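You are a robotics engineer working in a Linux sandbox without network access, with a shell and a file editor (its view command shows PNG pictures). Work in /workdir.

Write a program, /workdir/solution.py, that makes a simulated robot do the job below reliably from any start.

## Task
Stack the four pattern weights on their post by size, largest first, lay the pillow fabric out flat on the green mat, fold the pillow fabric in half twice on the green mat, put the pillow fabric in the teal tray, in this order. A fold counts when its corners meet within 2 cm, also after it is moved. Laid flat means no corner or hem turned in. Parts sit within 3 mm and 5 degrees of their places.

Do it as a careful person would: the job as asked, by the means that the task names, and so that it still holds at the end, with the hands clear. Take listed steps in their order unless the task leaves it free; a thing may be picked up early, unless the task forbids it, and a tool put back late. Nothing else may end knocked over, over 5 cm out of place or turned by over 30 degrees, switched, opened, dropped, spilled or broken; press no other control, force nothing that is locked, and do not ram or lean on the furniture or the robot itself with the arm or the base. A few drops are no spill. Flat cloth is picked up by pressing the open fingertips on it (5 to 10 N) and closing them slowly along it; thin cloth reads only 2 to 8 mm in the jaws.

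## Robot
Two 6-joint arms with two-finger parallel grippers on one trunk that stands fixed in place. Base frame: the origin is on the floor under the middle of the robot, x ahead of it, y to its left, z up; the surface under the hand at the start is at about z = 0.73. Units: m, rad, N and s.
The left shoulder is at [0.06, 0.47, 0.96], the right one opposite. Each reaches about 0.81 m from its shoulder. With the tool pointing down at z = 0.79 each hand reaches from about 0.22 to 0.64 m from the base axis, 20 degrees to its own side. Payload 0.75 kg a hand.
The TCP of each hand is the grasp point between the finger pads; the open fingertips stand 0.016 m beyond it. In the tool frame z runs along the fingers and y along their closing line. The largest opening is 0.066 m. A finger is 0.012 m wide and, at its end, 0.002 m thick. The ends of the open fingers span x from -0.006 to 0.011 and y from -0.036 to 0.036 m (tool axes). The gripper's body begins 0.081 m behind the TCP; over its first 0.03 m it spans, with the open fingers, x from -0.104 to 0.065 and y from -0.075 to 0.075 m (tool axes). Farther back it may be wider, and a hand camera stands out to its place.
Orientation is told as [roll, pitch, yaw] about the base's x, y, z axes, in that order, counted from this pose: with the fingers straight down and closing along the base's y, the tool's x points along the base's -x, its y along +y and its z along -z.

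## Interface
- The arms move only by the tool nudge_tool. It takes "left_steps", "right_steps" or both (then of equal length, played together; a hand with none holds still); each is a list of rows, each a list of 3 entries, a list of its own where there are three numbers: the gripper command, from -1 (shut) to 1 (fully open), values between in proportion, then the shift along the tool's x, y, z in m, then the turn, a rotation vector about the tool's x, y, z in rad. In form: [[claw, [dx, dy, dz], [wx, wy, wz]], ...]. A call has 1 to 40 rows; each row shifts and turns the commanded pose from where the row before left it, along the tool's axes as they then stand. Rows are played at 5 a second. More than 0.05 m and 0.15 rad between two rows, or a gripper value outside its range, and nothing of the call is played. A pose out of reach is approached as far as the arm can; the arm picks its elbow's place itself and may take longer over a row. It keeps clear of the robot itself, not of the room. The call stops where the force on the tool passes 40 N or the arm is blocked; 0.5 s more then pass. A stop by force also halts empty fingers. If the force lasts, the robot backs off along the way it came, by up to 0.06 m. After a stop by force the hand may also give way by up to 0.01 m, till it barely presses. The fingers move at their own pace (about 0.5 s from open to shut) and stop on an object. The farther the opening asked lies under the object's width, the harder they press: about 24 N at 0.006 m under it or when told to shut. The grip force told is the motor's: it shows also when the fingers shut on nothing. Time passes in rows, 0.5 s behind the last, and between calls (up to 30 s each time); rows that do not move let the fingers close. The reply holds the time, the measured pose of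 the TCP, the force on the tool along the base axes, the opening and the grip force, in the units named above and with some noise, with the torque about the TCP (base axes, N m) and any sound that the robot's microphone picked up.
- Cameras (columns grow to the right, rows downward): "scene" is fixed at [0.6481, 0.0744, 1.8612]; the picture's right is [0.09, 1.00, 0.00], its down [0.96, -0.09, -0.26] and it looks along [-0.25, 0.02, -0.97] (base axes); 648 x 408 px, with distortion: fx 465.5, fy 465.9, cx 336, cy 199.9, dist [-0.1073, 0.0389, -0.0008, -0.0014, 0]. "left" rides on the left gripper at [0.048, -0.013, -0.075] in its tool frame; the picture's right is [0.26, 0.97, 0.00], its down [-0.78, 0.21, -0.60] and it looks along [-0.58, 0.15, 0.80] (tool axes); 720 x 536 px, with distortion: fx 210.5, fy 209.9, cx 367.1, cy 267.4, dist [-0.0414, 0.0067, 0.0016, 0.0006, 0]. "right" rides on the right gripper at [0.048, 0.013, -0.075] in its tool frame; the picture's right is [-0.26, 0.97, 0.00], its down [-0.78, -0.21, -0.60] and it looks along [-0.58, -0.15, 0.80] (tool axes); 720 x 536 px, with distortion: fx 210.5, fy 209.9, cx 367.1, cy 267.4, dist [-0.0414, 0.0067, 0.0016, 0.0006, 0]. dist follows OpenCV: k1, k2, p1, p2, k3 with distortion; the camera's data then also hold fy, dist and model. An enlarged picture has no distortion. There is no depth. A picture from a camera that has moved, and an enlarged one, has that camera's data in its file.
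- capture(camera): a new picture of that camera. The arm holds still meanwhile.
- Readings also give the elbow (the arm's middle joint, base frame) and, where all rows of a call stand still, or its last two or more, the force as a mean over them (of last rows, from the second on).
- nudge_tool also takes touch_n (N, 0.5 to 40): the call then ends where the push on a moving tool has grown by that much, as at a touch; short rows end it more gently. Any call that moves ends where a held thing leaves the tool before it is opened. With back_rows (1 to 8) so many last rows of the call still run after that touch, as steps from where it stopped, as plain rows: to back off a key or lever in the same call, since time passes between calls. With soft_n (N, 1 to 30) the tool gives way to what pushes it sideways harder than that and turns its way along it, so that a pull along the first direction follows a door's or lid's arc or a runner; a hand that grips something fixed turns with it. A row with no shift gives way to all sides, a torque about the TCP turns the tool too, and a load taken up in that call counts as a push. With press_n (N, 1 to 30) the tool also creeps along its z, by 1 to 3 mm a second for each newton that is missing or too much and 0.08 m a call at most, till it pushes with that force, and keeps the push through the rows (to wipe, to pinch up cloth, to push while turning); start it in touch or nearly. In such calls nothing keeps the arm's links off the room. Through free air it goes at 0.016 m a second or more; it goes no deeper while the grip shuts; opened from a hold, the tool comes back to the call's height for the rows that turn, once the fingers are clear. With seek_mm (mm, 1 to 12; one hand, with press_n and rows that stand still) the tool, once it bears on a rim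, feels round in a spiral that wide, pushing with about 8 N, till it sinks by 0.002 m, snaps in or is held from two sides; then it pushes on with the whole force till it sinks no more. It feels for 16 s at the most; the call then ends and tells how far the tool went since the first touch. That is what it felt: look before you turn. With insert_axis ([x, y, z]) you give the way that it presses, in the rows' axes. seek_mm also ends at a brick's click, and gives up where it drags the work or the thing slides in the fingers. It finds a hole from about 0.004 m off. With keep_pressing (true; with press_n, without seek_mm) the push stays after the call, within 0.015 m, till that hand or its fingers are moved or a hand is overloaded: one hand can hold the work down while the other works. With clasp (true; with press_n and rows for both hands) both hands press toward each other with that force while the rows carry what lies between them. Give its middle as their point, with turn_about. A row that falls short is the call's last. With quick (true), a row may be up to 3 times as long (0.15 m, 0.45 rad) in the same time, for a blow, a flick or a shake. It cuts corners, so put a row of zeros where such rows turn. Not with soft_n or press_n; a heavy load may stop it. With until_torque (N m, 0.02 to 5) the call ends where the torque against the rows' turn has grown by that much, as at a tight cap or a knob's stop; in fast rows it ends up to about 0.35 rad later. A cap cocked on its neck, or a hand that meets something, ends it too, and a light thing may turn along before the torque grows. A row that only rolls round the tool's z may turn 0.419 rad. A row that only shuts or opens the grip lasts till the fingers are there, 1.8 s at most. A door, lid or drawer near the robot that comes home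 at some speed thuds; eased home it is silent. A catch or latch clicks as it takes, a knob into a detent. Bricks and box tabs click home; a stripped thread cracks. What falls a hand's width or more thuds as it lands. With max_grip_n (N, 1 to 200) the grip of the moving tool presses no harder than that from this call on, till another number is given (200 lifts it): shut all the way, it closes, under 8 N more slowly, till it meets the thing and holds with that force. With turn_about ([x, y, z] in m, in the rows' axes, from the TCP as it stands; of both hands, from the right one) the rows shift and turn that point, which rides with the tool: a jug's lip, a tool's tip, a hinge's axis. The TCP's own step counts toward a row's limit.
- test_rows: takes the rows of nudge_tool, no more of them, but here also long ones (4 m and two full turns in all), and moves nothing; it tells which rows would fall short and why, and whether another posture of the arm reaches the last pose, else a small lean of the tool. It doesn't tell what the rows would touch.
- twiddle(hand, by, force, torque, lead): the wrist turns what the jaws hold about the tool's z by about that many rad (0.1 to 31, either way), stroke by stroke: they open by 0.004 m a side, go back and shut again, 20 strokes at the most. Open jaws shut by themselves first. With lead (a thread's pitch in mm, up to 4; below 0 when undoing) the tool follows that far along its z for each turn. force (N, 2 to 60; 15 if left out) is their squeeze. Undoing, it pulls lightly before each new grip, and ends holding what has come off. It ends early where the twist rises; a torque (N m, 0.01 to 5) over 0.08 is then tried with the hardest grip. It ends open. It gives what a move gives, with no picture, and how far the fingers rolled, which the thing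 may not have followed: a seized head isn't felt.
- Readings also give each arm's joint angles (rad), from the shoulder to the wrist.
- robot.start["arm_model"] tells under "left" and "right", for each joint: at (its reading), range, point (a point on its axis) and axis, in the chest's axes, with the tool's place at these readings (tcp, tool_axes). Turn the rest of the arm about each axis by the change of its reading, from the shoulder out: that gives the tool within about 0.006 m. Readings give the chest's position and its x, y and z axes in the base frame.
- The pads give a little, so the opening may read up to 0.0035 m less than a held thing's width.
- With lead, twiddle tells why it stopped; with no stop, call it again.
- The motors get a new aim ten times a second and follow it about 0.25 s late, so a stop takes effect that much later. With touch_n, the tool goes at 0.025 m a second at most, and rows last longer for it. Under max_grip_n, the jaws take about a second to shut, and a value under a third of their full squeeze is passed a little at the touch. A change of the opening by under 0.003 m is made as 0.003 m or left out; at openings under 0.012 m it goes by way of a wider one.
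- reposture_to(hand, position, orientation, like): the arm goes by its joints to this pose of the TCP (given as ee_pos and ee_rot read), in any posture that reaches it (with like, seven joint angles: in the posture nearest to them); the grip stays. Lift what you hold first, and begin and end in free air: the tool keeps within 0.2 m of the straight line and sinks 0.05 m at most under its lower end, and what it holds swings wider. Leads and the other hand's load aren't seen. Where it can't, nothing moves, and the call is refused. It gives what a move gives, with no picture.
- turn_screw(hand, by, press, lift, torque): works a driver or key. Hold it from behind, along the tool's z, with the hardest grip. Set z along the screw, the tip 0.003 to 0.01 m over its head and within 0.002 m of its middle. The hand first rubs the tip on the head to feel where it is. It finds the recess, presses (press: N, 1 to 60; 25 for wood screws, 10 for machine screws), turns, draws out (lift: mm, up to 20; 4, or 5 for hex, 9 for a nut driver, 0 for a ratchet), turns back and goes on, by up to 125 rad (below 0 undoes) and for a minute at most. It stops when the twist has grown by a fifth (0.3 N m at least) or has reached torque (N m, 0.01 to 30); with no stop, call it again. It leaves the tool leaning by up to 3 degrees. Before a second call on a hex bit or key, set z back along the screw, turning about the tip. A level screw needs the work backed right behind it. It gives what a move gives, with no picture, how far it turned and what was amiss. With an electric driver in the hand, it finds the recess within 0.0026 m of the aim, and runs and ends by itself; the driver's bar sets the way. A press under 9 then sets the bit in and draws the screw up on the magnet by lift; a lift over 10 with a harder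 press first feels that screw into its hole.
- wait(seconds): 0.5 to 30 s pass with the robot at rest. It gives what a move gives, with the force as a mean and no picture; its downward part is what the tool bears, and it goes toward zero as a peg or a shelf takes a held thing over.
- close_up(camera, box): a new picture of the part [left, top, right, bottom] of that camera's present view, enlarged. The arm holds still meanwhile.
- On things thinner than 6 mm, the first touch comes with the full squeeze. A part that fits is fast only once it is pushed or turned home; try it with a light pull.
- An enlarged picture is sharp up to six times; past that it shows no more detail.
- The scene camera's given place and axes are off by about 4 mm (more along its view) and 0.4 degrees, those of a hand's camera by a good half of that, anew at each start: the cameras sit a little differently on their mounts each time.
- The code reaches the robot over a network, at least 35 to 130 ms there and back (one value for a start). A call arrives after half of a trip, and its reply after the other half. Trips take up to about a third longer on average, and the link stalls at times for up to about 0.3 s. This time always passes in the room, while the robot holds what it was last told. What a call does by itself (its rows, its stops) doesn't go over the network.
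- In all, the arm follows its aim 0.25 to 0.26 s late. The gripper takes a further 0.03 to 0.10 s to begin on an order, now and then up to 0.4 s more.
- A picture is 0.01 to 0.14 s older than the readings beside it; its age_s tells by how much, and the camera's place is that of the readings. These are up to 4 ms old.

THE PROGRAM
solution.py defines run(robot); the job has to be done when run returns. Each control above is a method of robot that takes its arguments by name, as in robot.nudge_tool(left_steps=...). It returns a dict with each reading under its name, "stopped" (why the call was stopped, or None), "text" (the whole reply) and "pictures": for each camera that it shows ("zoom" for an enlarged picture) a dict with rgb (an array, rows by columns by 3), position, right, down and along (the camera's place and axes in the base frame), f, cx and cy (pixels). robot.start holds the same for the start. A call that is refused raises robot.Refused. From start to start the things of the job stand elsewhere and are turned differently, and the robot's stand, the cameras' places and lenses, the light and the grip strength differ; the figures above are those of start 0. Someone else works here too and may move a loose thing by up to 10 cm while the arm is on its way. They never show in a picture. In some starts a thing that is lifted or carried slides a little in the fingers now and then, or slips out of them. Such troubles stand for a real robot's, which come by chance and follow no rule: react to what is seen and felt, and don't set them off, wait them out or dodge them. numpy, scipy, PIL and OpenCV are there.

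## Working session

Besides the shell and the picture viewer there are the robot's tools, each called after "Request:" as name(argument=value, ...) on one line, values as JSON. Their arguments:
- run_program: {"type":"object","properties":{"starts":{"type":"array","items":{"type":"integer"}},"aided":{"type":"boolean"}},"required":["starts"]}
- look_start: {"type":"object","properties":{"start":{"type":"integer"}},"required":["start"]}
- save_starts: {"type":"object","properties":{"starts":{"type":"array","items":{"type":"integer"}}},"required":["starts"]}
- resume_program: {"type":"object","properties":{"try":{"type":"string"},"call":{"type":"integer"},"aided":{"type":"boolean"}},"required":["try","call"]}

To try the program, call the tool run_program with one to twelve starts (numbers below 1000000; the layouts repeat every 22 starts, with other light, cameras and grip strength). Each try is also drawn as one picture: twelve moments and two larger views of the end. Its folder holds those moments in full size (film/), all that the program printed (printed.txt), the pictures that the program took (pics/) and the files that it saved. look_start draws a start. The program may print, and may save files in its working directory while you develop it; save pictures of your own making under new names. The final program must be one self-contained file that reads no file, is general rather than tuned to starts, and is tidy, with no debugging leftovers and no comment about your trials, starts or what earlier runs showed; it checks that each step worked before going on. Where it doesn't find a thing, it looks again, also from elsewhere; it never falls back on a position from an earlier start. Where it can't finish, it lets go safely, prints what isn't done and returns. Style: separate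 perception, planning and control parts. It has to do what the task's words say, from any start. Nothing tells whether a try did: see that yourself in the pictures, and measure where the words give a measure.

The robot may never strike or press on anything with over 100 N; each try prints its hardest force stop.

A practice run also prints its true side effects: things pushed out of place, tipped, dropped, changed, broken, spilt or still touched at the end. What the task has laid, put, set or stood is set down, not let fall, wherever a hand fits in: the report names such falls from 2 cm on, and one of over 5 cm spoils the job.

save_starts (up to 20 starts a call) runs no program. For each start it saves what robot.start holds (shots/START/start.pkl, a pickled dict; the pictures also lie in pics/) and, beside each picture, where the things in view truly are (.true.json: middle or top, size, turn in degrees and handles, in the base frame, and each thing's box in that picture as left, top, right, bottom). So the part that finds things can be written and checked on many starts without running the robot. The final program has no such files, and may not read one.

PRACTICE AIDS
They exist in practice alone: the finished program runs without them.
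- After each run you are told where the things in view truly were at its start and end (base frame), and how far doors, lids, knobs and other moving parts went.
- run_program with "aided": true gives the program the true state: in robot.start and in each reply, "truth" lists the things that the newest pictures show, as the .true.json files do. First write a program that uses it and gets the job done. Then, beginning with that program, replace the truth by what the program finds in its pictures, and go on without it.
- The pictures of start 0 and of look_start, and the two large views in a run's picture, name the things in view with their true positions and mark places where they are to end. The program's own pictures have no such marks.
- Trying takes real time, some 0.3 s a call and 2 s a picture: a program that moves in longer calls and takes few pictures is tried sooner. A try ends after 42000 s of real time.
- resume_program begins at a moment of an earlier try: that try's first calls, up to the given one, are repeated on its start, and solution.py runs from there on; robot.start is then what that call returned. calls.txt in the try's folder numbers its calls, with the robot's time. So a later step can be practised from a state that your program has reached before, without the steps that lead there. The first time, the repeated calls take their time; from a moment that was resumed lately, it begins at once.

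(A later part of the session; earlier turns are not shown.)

View /workdir/tmp/a.png

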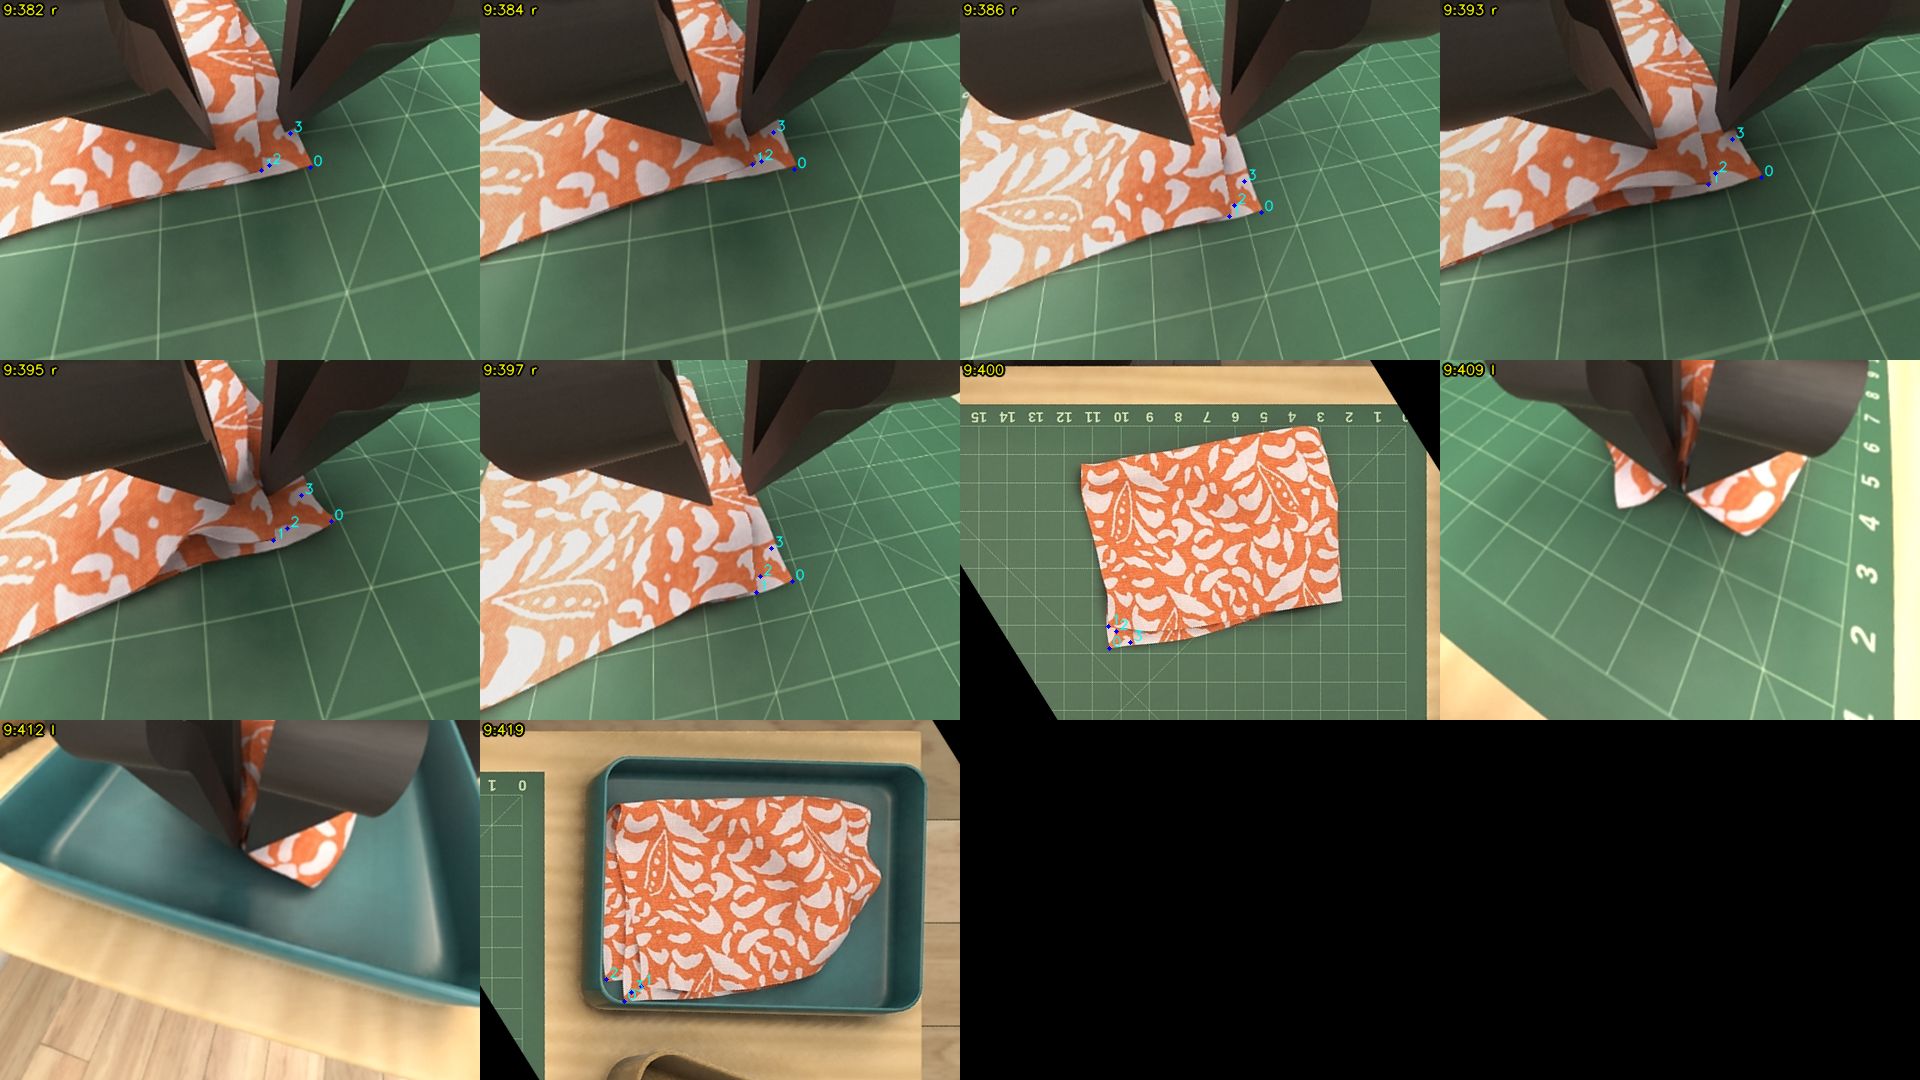

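```bash
cd /workdir; wc -l src/*; cat src/80_fold.py
```

```text
  144 src/00_head.py
  195 src/10_view.py
  119 src/15_things.py
  200 src/20_fabric_view.py
  129 src/30_arm.py
   70 src/35_reach.py
   26 src/38_weight_plan.py
  230 src/40_fabric_plan.py
  177 src/50_rig.py
  118 src/55_hands.py
   58 src/60_calib.py
  140 src/65_weights.py
  229 src/75_fabric.py
  119 src/80_fold.py
 1954 total
def look_afresh(rig, table):
    """Take the hands out of the way and see how everything stands; tells the fabric's silhouette."""
    park(rig)
    survey(rig, table)
    return look_at_fabric(rig, table)


def slide_within_reach(rig, table, seen):
    """Slide the flat fabric to where the hands reach both ends of its first crease; tells its silhouette."""
    spot = plan_fold_spot(rig.arms, table, seen.box)
    log('fold spot', spot)  #dev
    for _ in range(3):
        gaps()  #dev
        if length(spot.place((0.125, 0.0)) - seen.box.place((0.125, 0.0))) < 0.012:
            break
        places = {hand: corner.place + 0.045 * corner.inward for hand, corner in seen.hem(-1).items()}
        stroke(rig, table, {hand: (place, spot.place(seen.box.local(place)) - place) for hand, place in places.items()})
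        seen = look_afresh(rig, table)
    if seen.area < 0.96 * FABRIC_SIZE.prod():
        raise Mishap("the fabric has rucked up")
    return seen


def take_pleats(rig, grips, pleat, aside):
    """Gather all layers in clean pleats; tells the grips. Jaws that have not got one let it out, and try a little aside."""
    grips, trying = dict(grips), grips
    if not travel(rig, grips, pleat.width):
        raise Mishap("a hand was stopped on its way")
    for way in (1, -2, 1.5, -1, 0):
        press_down(rig, trying, pleat.push)
        rig.set_jaws(dict.fromkeys(trying, FABRIC_GRIP), rows=7)
        rig.move({hand: raised(grip, 0.012) for hand, grip in trying.items()}, speed=0.05, rest=2)
        for h in trying: log('PINCHED', h, rig.opening(h))  #dev
        grips.update(trying)
        trying = {hand: grip for hand, grip in trying.items() if not pleat.thickness[0] < rig.opening(hand) < pleat.thickness[1]}
        if not trying:
            return grips
        press_down(rig, trying)
        rig.set_jaws(dict.fromkeys(trying, pleat.width), rows=6)
        rig.move({hand: raised(grip, 0.03) for hand, grip in trying.items()}, speed=0.1)
        trying = {hand: shifted(grip, way * aside) for hand, grip in trying.items()}
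    raise Mishap("the jaws get no clean hold of all layers")


def fold_in_half(rig, table, fold, grips, goal):
    """Lift the fabric by the line where it is to crease, so that its halves hang together, and trail it down on the mat."""
    grips = take_pleats(rig, grips, fold.pleat, 0.004 * unit(grips["left"].point - grips["right"].point)[:2])
    for paths in plan_trail(grips, fold, goal):
        if not rig.move(paths, speed=0.12, rest=2):
            raise Mishap("a hand was stopped on its way")
        cg()  #dev
    unscoop(rig, HANDS, -goal.axes[:, 0], 0.03)
    return check_fold(look_afresh(rig, table), fold)


def check_fold(seen, fold):
    cg('FOLD'); log('NOTE size', *(1000 * (seen.box.size - fold.size)).round(), round(seen.area / fold.size.prod(), 3))  #dev
    if np.abs(seen.box.size - fold.size).max() > 0.04:
        raise Mishap("the fabric's corners do not meet")
    return seen


def fold_twice(rig, table, seen, slant):
    """Fold the flat fabric across its length and then across its width; tells the packet's silhouette."""
    seen, mat = slide_within_reach(rig, table, seen), table.mat
    far = "left" if seen.middle[1] > 0 else "right"
    grips = plan_crease(rig.arms, table, seen, FIRST_FOLD, (SIDE[far], 0), {far: Hold(0.03, 0.0, slant), OTHER[far]: Hold(0.025, 0.5, slant)})
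    goal = Rectangle(mat.place((-0.165, 0.0)) * [1, 0.5], None, 0.0)
    seen = fold_in_half(rig, table, FIRST_FOLD, grips, goal)
    swivel(rig, plan_quarter_turn(rig.arms, table, seen.box))
    grips = plan_crease(rig.arms, table, look_afresh(rig, table), SECOND_FOLD, (0, 1), {"left": Hold(0.011, 0.1, P["slant2"]), "right": Hold(P["inset"], P["lean"], P["slant2"])})
    cg('SW')  #dev
    return fold_in_half(rig, table, SECOND_FOLD, grips, plan_packet_spot(table))


def put_in_tray(rig, table, seen):
    """Take the packet by its closed end and draw it over the tray's wall, so that its layers stay lying on each other."""
    take_pleats(rig, {"left": plan_scoop(rig.arms["left"], table, seen)}, PACKET_PLEAT, -0.004 * seen.box.axes[:, 1])
    survey(rig, table)
    tray = table.vessels["teal tray"].outline
    if not rig.move({"left": plan_tray_entry(tray)}, speed=0.08, rest=1):
        raise Mishap("a hand was stopped on its way")
    unscoop(rig, ["left"], tray.axes[:, 1], 0.05)
    seen = check_fold(look_afresh(rig, table), SECOND_FOLD)
    log('NOTE in', round(1000 * table.vessels["teal tray"].outline.depth(seen.rim).min()))  #dev
    if table.vessels["teal tray"].outline.depth(seen.rim).min() < -0.01:
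        raise Mishap("the packet hangs over the tray's wall")


def put_fabric_away(rig, table, to_do):
    """Spread the fabric, fold it and put it in the tray; after a mishap it is taken up afresh."""
    tried = []
    for _ in range(FABRIC_ROUNDS):
        try:
            to_do[:] = STEPS[1:]
            seen = spread_out(rig, table, tried)
            log('NOTE FLAT', round(Spy.t))  #dev
            to_do.pop(0)
            seen = fold_twice(rig, table, seen, P["slant"] * true_slant())
            to_do.pop(0)
            put_in_tray(rig, table, seen)
            return to_do.pop(0)
        except Mishap as mishap:
            log('NOTE MISHAP', mishap)  #dev
            trouble = str(mishap)
            set_down(rig, table)
    raise StepFailed(trouble)


def run(robot):
    rig, to_do = Rig(robot), list(STEPS)
    try:
        table = Table(calibrate(rig))
        park(rig)
        survey(rig, table)
        stack_weights(rig, table)
        put_fabric_away(rig, table, to_do)
    except StepFailed as trouble:
        print(f"Stopped, as {trouble}. Not done: {'; '.join(to_do)}.")
```

```bash
cd /workdir; cat src/40_fabric_plan.py; cat e46.py; cat dev.py; cat v.sh; cat tmp/nt.sh
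```

```text
# How far inside the rim the fingertips are set down, how wide they open, and the angle from a tip's
# middle line to the pleat that they raise.
Bite = namedtuple("Bite", "margin opening slant")
HEAP_BITE = Bite(0.008, 0.05, 0.0)
# Where a hand has a corner, along and across the corner's middle line, and how it is turned from that line.
Grip = namedtuple("Grip", "offset skew")
HANGING_GRIP = Grip(np.array([0.022, 0.0]), 0.0)
# How much fabric the jaws gather, how hard they press on it, and between which openings they then hold
# a clean pleat: a thinner one lacks a layer, and a thicker one is bunched.
Pleat = namedtuple("Pleat", "width push thickness")
SINGLE_PLEAT = Pleat(PLEAT_WIDTH, 11.0, (0.0, 0.004))
DOUBLE_PLEAT = Pleat(FULL_OPENING, 21.0, (0.0029, 0.0045))
PACKET_PLEAT = Pleat(FULL_OPENING, 21.0, (0.0029, 0.02))
# The corners of the silhouette that a fold brings together, how its crease is taken, and the size that it leaves.
Fold = namedtuple("Fold", "mates pleat size")
FIRST_FOLD = Fold(((3, 0), (2, 1)), SINGLE_PLEAT, FABRIC_SIZE[::-1] * [0.5, 1])
SECOND_FOLD = Fold(((0, 1), (3, 2)), DOUBLE_PLEAT, FABRIC_SIZE / 2)
# How far from a crease's end a hand pinches, how far it leans away from the other, and how its pleat slants.
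Hold = namedtuple("Hold", "inset lean slant")
CREASE_BIAS = 0.002  # the half that lands below goes the longer way round, and is given more fabric


def hem_bite(hand, way):
    """The bite that gathers the end of a hem which both hands will hold, and will lay down going ahead (1) or back (-1)."""
    return Bite(0.01, PLEAT_WIDTH, -way * SIDE[hand] * np.pi / 4)


def plan_pinch(arm, table, place, facing, opening, twist, lean=(0, 0)):
    """The pose that sets both fingertips on the fabric about a place, and what it costs."""
    pose, cost = hand_pose(arm, above(place, table.floor_at(place)), facing, table.obstacles, opening, twist,
                           level=True, inside=table.vessels.get(table.vessel_at(place)), lean=lean)
    return raised(pose, 0.001 + 0.004 * abs(pose.axes[2, 0])), cost


def plan_bite(arm, table, tip, bite, swing=0.0):
    """The pose in which to pinch a tip that will then be turned by some angle, and what it costs."""
    edges = heading(bearing(tip.inward) + np.array([-np.pi / 4, np.pi / 4]))
    outward = bearing(arm.outward(tip.place))
    facing = heading(outward + min((wrapped(bearing(tip.inward) + bite.slant + half - outward) for half in (0, np.pi)),
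                                   key=lambda twist: max(1.3 * abs(twist), abs(twist + swing))))
    for freedom in (1.5, 0.2):
        place = tip.place + (bite.margin + bite.opening / 2 * np.abs(edges @ leftward(facing))) @ edges
        pose, cost = plan_pinch(arm, table, place, facing, bite.opening, freedom)
        facing = facing_of(pose)
    return pose, cost


def grip_on(corner, pose):
    return Grip(np.array([corner.inward, leftward(corner.inward)]) @ (pose.point[:2] - corner.place),
                bearing(facing_of(pose)) - bearing(corner.inward))


def plan_release(arm, table, grip, corner):
    """The pose in which a hand has a held corner in a given place."""
    place = corner.place + grip.offset @ [corner.inward, leftward(corner.inward)]
    return plan_pinch(arm, table, place, heading(bearing(corner.inward) + grip.skew), PLEAT_WIDTH, 0.8)[0]


def plan_scoop(arm, table, seen):
    """The pose with one fingertip on the mat before the packet's closed end, and the other on its four layers."""
    ahead, way = seen.box.axes.T
    return plan_pinch(arm, table, seen.rim_toward(way) + (0.005 - FULL_OPENING / 2) * way, ahead, FULL_OPENING, 0.0)[0]


def plan_tray_entry(tray):
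    """The poses through which the hand draws the packet over the tray's nearer end wall and onto its floor."""
    return [Pose(above(tray.place((0.0, past - tray.size[1] / 2)), height), hand_axes(tray.axes[:, 0])) for past, height in (
        (-0.05, 0.075), (0.03, 0.07), (0.1, 0.035), (0.185, 0.025), (0.185, 0.013))]


def plan_heap_grip(arms, table, seen, tried):
    """The hand and the place on its rim by which to lift a heap of fabric, away from places tried in vain.

    In a vessel the fingers have most room at the middle of a side."""
    tips, vessel = seen.corners() + seen.tips(), table.vessels.get(table.vessel_at(seen.middle))
    if vessel:
        floor = vessel.outline.grown(-0.012)
        tips = [Tip(floor.place(side * floor.size / 2 + aside * leftward(side)), -floor.axes @ side, np.pi + 3 * abs(aside))
                for side, aside in product(heading(np.arange(4) * np.pi / 2), (-0.035, -0.012, 0.012, 0.035))]

    def cost(option):
        hand, tip = option
        return (0.03 * plan_bite(arms[hand], table, tip, HEAP_BITE)[1] + 0.5 * abs(tip.angle - np.pi / 2)
                + 2 * abs(table.mat.local(tip.place)[1]) + 0.8 * tip.place[0]
                + 0.2 * sum(length(tip.place - place) < 0.015 for place in tried))

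    return min(product(HANDS, tips), key=cost)


def crowding(table, spot):
    """By how much the flat fabric on a spot would come too near to what stands around."""
    rim = np.linspace(spot.corners, np.roll(spot.corners, 1, axis=0), 16)
    return max(0.015 - clearance(table.obstacles, above(rim)).min(), 0)


def plan_spot(table):
    """Where the flat fabric is to lie: on the mat, near the robot, and clear of what stands around."""
    mat, tall = table.mat, [thing for thing in table.obstacles if thing.height > 0.02]

    def cost(spot):
        elbow_room = clearance(tall, above(spot.corners))
        return (30 * crowding(table, spot) + 30 * max(0.015 - mat.depth(spot.corners).min(), 0)
                + 30 * np.sum(np.maximum(0.09 - elbow_room, 0) ** 2) + abs(spot.middle[0] - 0.46) + 3 * spot.yaw ** 2
                + 0.5 * abs(mat.local(spot.middle)[1]))

    return min((Rectangle(mat.place((x, y)), FABRIC_SIZE, mat.yaw + yaw) for x, y, yaw in product(
        np.arange(-0.04, 0.041, 0.01), np.arange(-0.05, 0.051, 0.005), np.arange(-0.2, 0.21, 0.04))), key=cost)


def next_corner(arm, table, seen, bite, held, loosed):
    """The corner that shares a long hem with a held one, once the fabric has been trailed away from the robot
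    by that corner and by another point; None if it is hidden. It trails on that point's side."""
    tips = [tip for tip in seen.tips() if tip.angle < 2.1 and tip.place[0] < seen.rim[:, 0].min() + 0.08
            and length(tip.place - held[:2]) > length(tip.place - loosed[:2]) - 0.02
            and plan_bite(arm, table, tip, bite)[1] < 10]
    return min(tips, key=lambda tip: abs(length(above(tip.place) - held) - HEM_SPAN - 0.03), default=None)


def plan_stretch(seen, line):
    """The strokes, by hand, that draw the fabric taut between a right and a left corner."""
    right, left = (seen.corners()[index] for index in line)
    pull = unit(left.place - right.place) * np.clip(seen.shortfall(line) / 2 + 0.004, 0.005, 0.04)
    return {hand: (corner.place + 0.035 * corner.inward, SIDE[hand] * pull) for hand, corner in zip(HANDS, (left, right))}


def plan_stroke(arm, table, place, shift):
    """The pose in which shut fingertips begin a stroke, and what it costs."""
    floor, inside = table.floor_at(place), table.vessels.get(table.vessel_at(place))
    pose, cost = max((hand_pose(arm, above(end, floor), None, table.obstacles, STROKING_JAWS, 1.5, inside=inside)
                      for end in (place, place + shift)), key=lambda option: option[1])
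    return Pose(above(place, floor + 0.002), pose.axes), cost


def plan_fold_spot(arms, table, lying):
    """Where to slide the flat fabric, so that a hand reaches the middle of its far hem nearly upright."""
    def cost(spot):
        arm, ahead = arms["left" if spot.middle[1] > 0 else "right"], spot.axes[:, 0]
        return (plan_pinch(arm, table, spot.place((0.135, 0.0)), ahead, PLEAT_WIDTH, 0.0)[1] + 30 * crowding(table, spot)
                + 2 * max(-table.mat.depth(spot.corners).min(), 0) + 30 * max(0.24 - spot.corners[:, 0].min(), 0)
                + 3 * length(spot.corners - lying.corners).mean())

    return min((Rectangle(np.array([x, side * y]), FABRIC_SIZE, side * yaw) for x, y, yaw, side in product(
        np.arange(0.4, 0.45, 0.01), np.arange(0.04, 0.11, 0.015), (-0.08, 0.0, 0.08), (-1, 1))), key=cost)


def plan_quarter_turn(arms, table, lying):
    """The poses through which shut fingertips near its two ends turn the folded fabric, till its crease is on the left."""
    paths = {hand: [] for hand in HANDS}
    for share, hand in product(np.linspace(0, 1, 10), HANDS):
        stage = Rectangle((1 - share) * lying.middle + share * np.array([0.45, 0.02]), None, (1 - share) * lying.yaw - share * 1.5)
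        place = stage.place((0.0, SIDE[hand] * (0.115 + 0.003 * share)))
        pose, _ = hand_pose(arms[hand], above(place, 0.002), heading(stage.yaw + 0.75 - 0.75 * SIDE[hand]), table.obstacles,
                            STROKING_JAWS, lean=0.3 * arms[hand].outward(place))
        paths[hand].append(raised(pose, 0.005 * length(pose.axes[2, :2])))
    return paths


def plan_crease(arms, table, seen, fold, toward_left, holds):
    """The poses that pinch the fabric on the line about which its corners fold onto each other best.

    toward_left: roughly the way along that line from the right hand to the left."""
    places = np.array([corner.place for corner in seen.corners()])[np.array(fold.mates)]
    along = heading(np.angle(-np.prod((places - places.mean((0, 1))) @ [1, 1j], axis=1).sum()) / 2 + np.pi / 2)
    along *= np.copysign(1, along @ toward_left)
    middle = places.mean((0, 1)) - CREASE_BIAS * leftward(along)
    line = [place for place in middle + np.arange(-0.3, 0.3, 0.001)[:, None] * along if seen.depth(place) > 0]
    grips = {}
    for hand, end in zip(HANDS, (line[-1], line[0])):
        arm, inward, (inset, lean, slant) = arms[hand], -SIDE[hand] * along, holds[hand]
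        facing = heading(bearing(along) + slant) * np.copysign(1, along @ arm.outward(end))
        grips[hand], cost = plan_pinch(arm, table, end + inset * inward, facing, fold.pleat.width, 0.0, lean * inward)
        log('cost', hand, cost)  #dev
        if cost > 10:
            raise Mishap("a crease is out of reach")
    return grips


def plan_packet_spot(table):
    """Where the hands are to lay the second crease down, so that the packet lies on the mat in line with the tray."""
    tray, mat = table.vessels["teal tray"].outline, table.mat
    place = tray.place((-0.043, -0.35))
    place[1] = min(place[1], 0.11)
    return tray._replace(middle=mat.place(np.clip(mat.local(place), (-0.15, -0.15), (0.0, 0.11))))


def plan_trail(grips, fold, goal):
    """The poses through which two hands lift the fabric by its crease, turn that across a goal,
    and trail the fabric down toward the robot: so far that every layer is drawn straight."""
    middle, crease = (grips["left"].point + grips["right"].point) / 2, grips["left"].point - grips["right"].point
    swing, drop, drag = wrapped(goal.yaw - bearing(-leftward(crease[:2]))), fold.size[0] - fold.pleat.width / 2 + 0.012, 0.1
    start = goal.place((drop + drag + 0.015, 0.0))
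    stations = [((1 - share) * middle[:2] + share * start, drop + 0.028, share) for share in np.linspace(0, 1, 7)]
    stations += [(goal.place((short, 0.0)), height, 1.0) for short, height in (
        (drop + drag, drop), (drop + drag - 0.07, drop - 0.02), (drag + 0.02, 0.08), (drag - 0.03, 0.02), (0.0, 0.008))]
    paths = {hand: [] for hand in HANDS}
    for (place, height, share), (hand, grip) in product(stations, grips.items()):
        tilt = share * np.clip(3 * (place[0] - 0.47), 0, 0.7)
        axes = turn(share * swing * UP) @ turn(-tilt * unit(crease))
        paths[hand].append(Pose(above(place, height) + 0.99 * axes @ (grip.point - middle), axes @ grip.axes))
    return {hand: path[:7] for hand, path in paths.items()}, {hand: path[7:] for hand, path in paths.items()}


def held_across(spot, ahead, span, height):
    """Both hands' points when they hold an edge across a spot, some way ahead of its middle."""
    return {hand: above(spot.place((ahead, SIDE[hand] * span / 2)), height) for hand in HANDS}


def landing(drop, height):
    """For fabric that hangs down by a drop: how far short of its place and how high the held edge
    goes on the way down, so that the rest trails out behind it."""
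    return [(drop + 0.05, drop + 0.04), (drop + 0.05, drop + 0.015), (0.78 * drop, 0.78 * drop),
            (0.03, 0.02 + height), (0.0, height)]


def plan_carry(arms, table, facings, stations):
    """Each holding hand's poses through stations, which tell the fingertips' points by hand.

    Two hands that hold the fabric up lean away from each other, so that they keep clear of it."""
    paths = {hand: [] for hand in stations[0]}
    for station in stations:
        middle = np.mean(list(station.values()), axis=0)
        for hand, point in station.items():
            lean = unit((middle - point)[:2]) * max(point[2] - TABLE_Z, 1.2 - 7 * length((middle - point)[:2]))
            outward = bearing(arms[hand].outward(point))
            facing = heading(outward + np.clip(wrapped(bearing(facings[hand]) - outward), -2.4, 2.4))
            paths[hand].append(hand_pose(arms[hand], point, facing, table.obstacles, 0.03, 0.3, lean=lean,
                                         inside=table.vessels.get(table.vessel_at(point)))[0])
    return paths


def main(robot):
    rig,table=resumed(robot); P.update(V); log('NOTE',str(V).replace("'",'').replace(' ','')); seen=look_at_fabric(rig,table)
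    if V.get('stay'): globals()['slide_within_reach']=lambda r,t,s:s
    log('NOTE',true_slant()); seen=fold_twice(rig,table,seen,P['slant']*true_slant())
    if V.get('tray'): put_in_tray(rig,table,seen)


# ---------------------------------------------------------------- development hooks
import pickle, time, base64, zlib, traceback
np.set_printoptions(precision=4, suppress=True, linewidth=220)
_LOG = open('log.txt', 'w'); _VIEWS = []; _T0 = time.time()
def log(*a): print(f'[{Spy.n} {Spy.t:.0f}s {time.time()-_T0:.0f}r]', *a, file=_LOG, flush=True)
class Spy:
    n = 0; t = 0.; truth = {}; rig = None; states = {}
    def __init__(s, robot): s._r = robot; s.start = robot.start; s.Refused = robot.Refused; Spy.truth = {t['name']: t for t in robot.start.get('truth', [])}
    def __getattr__(s, name):
        def call(**kw):
            Spy.n += 1
            r = getattr(s._r, name)(**kw); Spy.t = r.get('t', Spy.t)
            Spy.truth.update({t['name']: t for t in r.get('truth', [])})
            extra = [l for l in r['text'].split('\n') if not l.startswith(('t:', 'left_', 'right_', 'chest', 'left joints', 'right joints', 'taken', 'stops so far')) and 'of its own' not in l]
            if extra: log('   >>', name, extra)
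            if Spy.rig is not None:
                d = {k: v for k, v in Spy.rig.__dict__.items() if k in ('command', 'aim', 'lead', 'jaws', 'reading', 'adrift')}
                if 't' in r: d['reading'] = r
                d['reading'] = {k: v for k, v in d['reading'].items() if k not in ('pictures', 'truth', 'text', 'arm_model')}
                d['command'] = {h: tuple(p) for h, p in d['command'].items()}
                Spy.states[Spy.n] = pickle.dumps(d)
            return r
        return call
def _spy_view(name):
    plain = getattr(Rig, name)
    def f(self, *a, **k):
        v = plain(self, *a, **k)
        _VIEWS.append(dict(n=Spy.n, kind=name, hand=a[0] if a and isinstance(a[0], str) else None, pose=tuple(v.pose), focal=v.focal, centre=v.centre, distortion=v.distortion,
                           png=cv2.imencode('.png', v.rgb)[1], tips={h: tuple(self.tip(h)) for h in HANDS}, opening={h: self.opening(h) for h in HANDS}, truth=dict(Spy.truth)))
        return v
    setattr(Rig, name, f)
_spy_view('hand_view'); _spy_view('scene_view')
_plain_init = Rig.__init__
def _init(self, robot): _plain_init(self, robot); Spy.rig = self
Rig.__init__ = _init
def where(rig, *hands):
    for h in hands or HANDS:
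        t, g = rig.tip(h), rig.goal(h)
        log('  ', h, t.point, 'err', (1000 * (t.point - g.point)).round(1), np.degrees(turn_vector(t.axes @ g.axes.T)).round(1), 'F', rig.reading[h + '_wrist_force'], 'o', rig.opening(h), 'q', rig.angles(h).round(2))
def fab():
    f = Spy.truth.get('pillow fabric')
    if f: log('   fabric', f['own_corners'], 'open', f['lies_open'], 'top', f['top_z'], {k: v for k, v in f.items() if k not in ('name', 'corners', 'own_corners', 'lies_open', 'top_z', 'centre')}); return np.array(f['own_corners'])
def off_truth(name, p):
    name = {0.058: 'large', 0.05: 'medium', 0.042: 'small', 0.034: 'tiny'}[name] + ' pattern weight' if not isinstance(name, str) else {'basket': 'remnant basket', 'weight tray': 'pattern weight tray'}.get(name, name)
    if name in Spy.truth and 'off' in KEEP: return 'off', (1000 * (p - KEEP['off'][:2] - Spy.truth[name]['centre'][:2])).round(1).tolist(), Spy.truth[name]['centre'][2]
KEEP = {}
def restore(robot):
    D = pickle.loads(zlib.decompress(base64.b64decode(STATE)))
    key = lambda r: np.r_[r['t'], r['left_ee_pos'], r['right_ee_pos']]
    d = min(D, key=lambda d: np.abs(key(pickle.loads(d['state'])['reading']) - key(robot.start)).sum()); Spy.which = D.index(d) if 0 else [x is d for x in D].index(True)
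    log('resumed', d['name'], d['n'], key(pickle.loads(d['state'])['reading']) - key(robot.start))
    real = robot.start; robot.start = d['start']
    for p in robot.start['pictures'].values(): p['rgb'] = np.zeros(p['rgb'], np.uint8)
    rig = Rig(robot); rig.__dict__.update(pickle.loads(d['state'])); rig.command = {h: Pose(*p) for h, p in rig.command.items()}
    for h in HANDS: rig.arms[h].errors = d['errors'][h]
    rig.scene.pose = Pose(*d['scene']); Spy.n = d['n']; KEEP.update(d['keep'])
    return rig, Rectangle(*KEEP['mat'])
def run(robot):
    spy = Spy(robot)
    try: main(spy)
    except BaseException: log(traceback.format_exc()); print(traceback.format_exc()[-600:])
    rig = Spy.rig; st = dict(spy.start); st['pictures'] = {c: {**p, 'rgb': p['rgb'].shape} for c, p in st['pictures'].items()}
    pickle.dump(dict(start=st, states=Spy.states, errors={h: rig.arms[h].errors for h in HANDS}, scene=tuple(rig.scene.pose), keep=KEEP), open('state.pkl', 'wb'))
    pickle.dump(_VIEWS, open('views.pkl', 'wb')); log('end')
FOCALS=[465,328,323,335,377,316,358,452,301,287,336,358,420,373,321,294,409,330,454,510,494,323]
def variant(rig, starts):
    return int(np.argmin([abs(FOCALS[s] + 0.5 - rig.scene.focal[0]) for s in starts]))
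def true_obstacles():
    out = []; off = KEEP['off'][:2]
    for name, size, h in (('teal tray', None, 0.04), ('remnant basket', None, 0.06), ('pattern weight tray', None, 0.012), ('weight post', 0.088, 0.012), ('weight post', 0.05, 0.084)):
        t = Spy.truth.get(name)
        if t: out.append(Obstacle(Rectangle.around(Rectangle(np.array(t['centre'][:2]) + off, np.array([size, size] if size else t['size'][:2]), 0 if size else np.radians(t['yaw'])).corners), h))
        else: log('no truth of', name)
    return out
def gaps():
    if not Spy.truth: return
    C = np.array(Spy.truth['pillow fabric']['own_corners']); D = 1000 * length(C[:, None] - C[None]); log('   GAPS', [int(D[a, b]) for a, b in ((0, 1), (1, 2), (2, 3), (3, 0), (0, 2), (1, 3))])

def held_corners(rig):
    if not Spy.truth: return ''
    C=np.array(Spy.truth['pillow fabric']['own_corners'])+KEEP['off']
    return ' '.join(f"{h[0]}{np.argmin(d)}:{1000*d.min():.0f}" for h in HANDS for d in [length(C-rig.tip(h).point)])
def tip_error(rig,h,tip):
    if not Spy.truth: return tip
    C=np.array(Spy.truth['pillow fabric']['own_corners'])+KEEP['off']; k=np.argmin(C[:,2]); top=rig.tip(OTHER[h]).point
    return str((1000*(top[2]-C[:,2])).round().astype(int).tolist()).replace(' ','')+('None' if tip is None else str((1000*(tip-C[k])@turn(bearing(rig.arms[h].outward(top))*UP)).round().astype(int).tolist()).replace(' ',''))
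def which_corner(tip):
    if not Spy.truth: return ''
    d=length(TC()-tip.place); return f'c{np.argmin(d)}:{1000*d.min():.0f}'
def TC(): return np.array(Spy.truth['pillow fabric']['own_corners'])[:,:2]+KEEP['off'][:2]
def cg(tag=''):
    if not Spy.truth: return
    C=np.array(Spy.truth['pillow fabric']['own_corners']); C=1000*(C-[0,0,.73]); D=length(C[:,None]-C[None])
    if D.max()>200: out=pairs()
    else: out=[int(D.max())]+(C-[*C[:,:2].mean(0),0]).round().astype(int).tolist()
    log('NOTE',tag+str(out).replace(' ',''))
def mark():
    if Spy.truth: C=np.array(Spy.truth['pillow fabric']['own_corners']); k=sorted(np.argsort(C[:,2])[:2],key=lambda i:C[i,1]); KEEP['mark']=(k,C[k,:2])
def moved():
    if Spy.truth: k,B=KEEP['mark']; log('NOTE mv'+str((1000*(np.array(Spy.truth['pillow fabric']['own_corners'])[k,:2]-B)).round().astype(int).tolist()).replace(' ',''))
def top_error(place):
    if not Spy.truth: return ''
    C=np.array(Spy.truth['pillow fabric']['own_corners'])+KEEP['off']; k=np.argmax(C[:,2]-(length(C[:,:2]-place)>0.06))
    return str((1000*(place-C[k,:2])).round().astype(int).tolist()).replace(' ','')
def resumed(robot):
    rig,mat=restore(robot); table=Table(mat); view=rig.scene_view()
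    for name,t in (('teal tray','teal tray'),('basket','remnant basket'),('weight tray','pattern weight tray')):
        table.see_vessel(view,name,np.array(Spy.truth[t]['centre'][:2]) if t in Spy.truth else np.array([.65,.33]),0.1)
    survey(rig,table); return rig,table
def polar(tag):
    f=Spy.truth['pillow fabric']; C=1000*np.array(f['own_corners']); m=C[:,:2].mean(0); r=unit(m-1000*np.array(f['centre'][:2]))
    P=(C[:,:2]-m)@np.array([r,leftward(r)]).T; s=lambda v:str(v.round().astype(int).tolist()).replace(' ','')
    log('NOTE',tag,int(length(C[:,None]-C[None]).max()),'r'+s(P[:,0]),'t'+s(P[:,1]),'z'+s(C[:,2]-730))
def modes(tag):
    if not Spy.truth: return
    f=Spy.truth['pillow fabric']; C=1000*np.array(f['own_corners']); m=C[:,:2].mean(0); r=unit(m-1000*np.array(f['centre'][:2]))
    P=(C[:,:2]-m)@np.array([r,leftward(r)*KEEP.get('tsign',1)]).T; s=lambda v:str(v.round().astype(int).tolist()).replace(' ','')
    M=np.array([[1,-1,-1,1],[-1,-1,1,1],[1,-1,1,-1]])/2   # half c0c3 - c1c2, inner - outer, skew
    log('NOTE',tag,int(length(C[:,None]-C[None]).max()),'r'+s(M@P[:,0])+'t'+s(M@P[:,1])+'z%d'%(C[:,2].max()-730))
def TC3(): return 1000*np.array(Spy.truth['pillow fabric']['own_corners'])
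def ss(v): return str(np.round(v).astype(int).tolist()).replace(' ','')
def pairs(): C=TC3(); return ss(C[0]-C[1])+ss(C[3]-C[2])
P=dict(slant=0.3,slant2=0.,inset=0.025,lean=0.5)
def true_slant(): d=TC()[1]-TC()[3]; return np.sign(d[0]*d[1])
#!/bin/bash
# v.sh experiment 'variant' run:call...
e=$1; echo "V=$2" > tmp/v.py; shift; shift; ./mk.py $e,tmp/v.py "$@"
#!/bin/bash
for d in /workdir/runs/$1_start*; do echo "== ${d##*/}"; grep -E "NOTE|PINCH|STOP|GAPS|Trace|Error$2" $d/log.txt | sed -E 's/^\[([0-9]+) [0-9]+s [0-9]+r\] */\1 /; s/NOTE //; s/stopped in row [0-9]+ //; s/; the commanded.*//; s/the held thing left the tool/LT/; s/PINCHED (.)[a-z]+ /P\1/' | cut -c1-150 | tr '\n' '|'; echo; done
```

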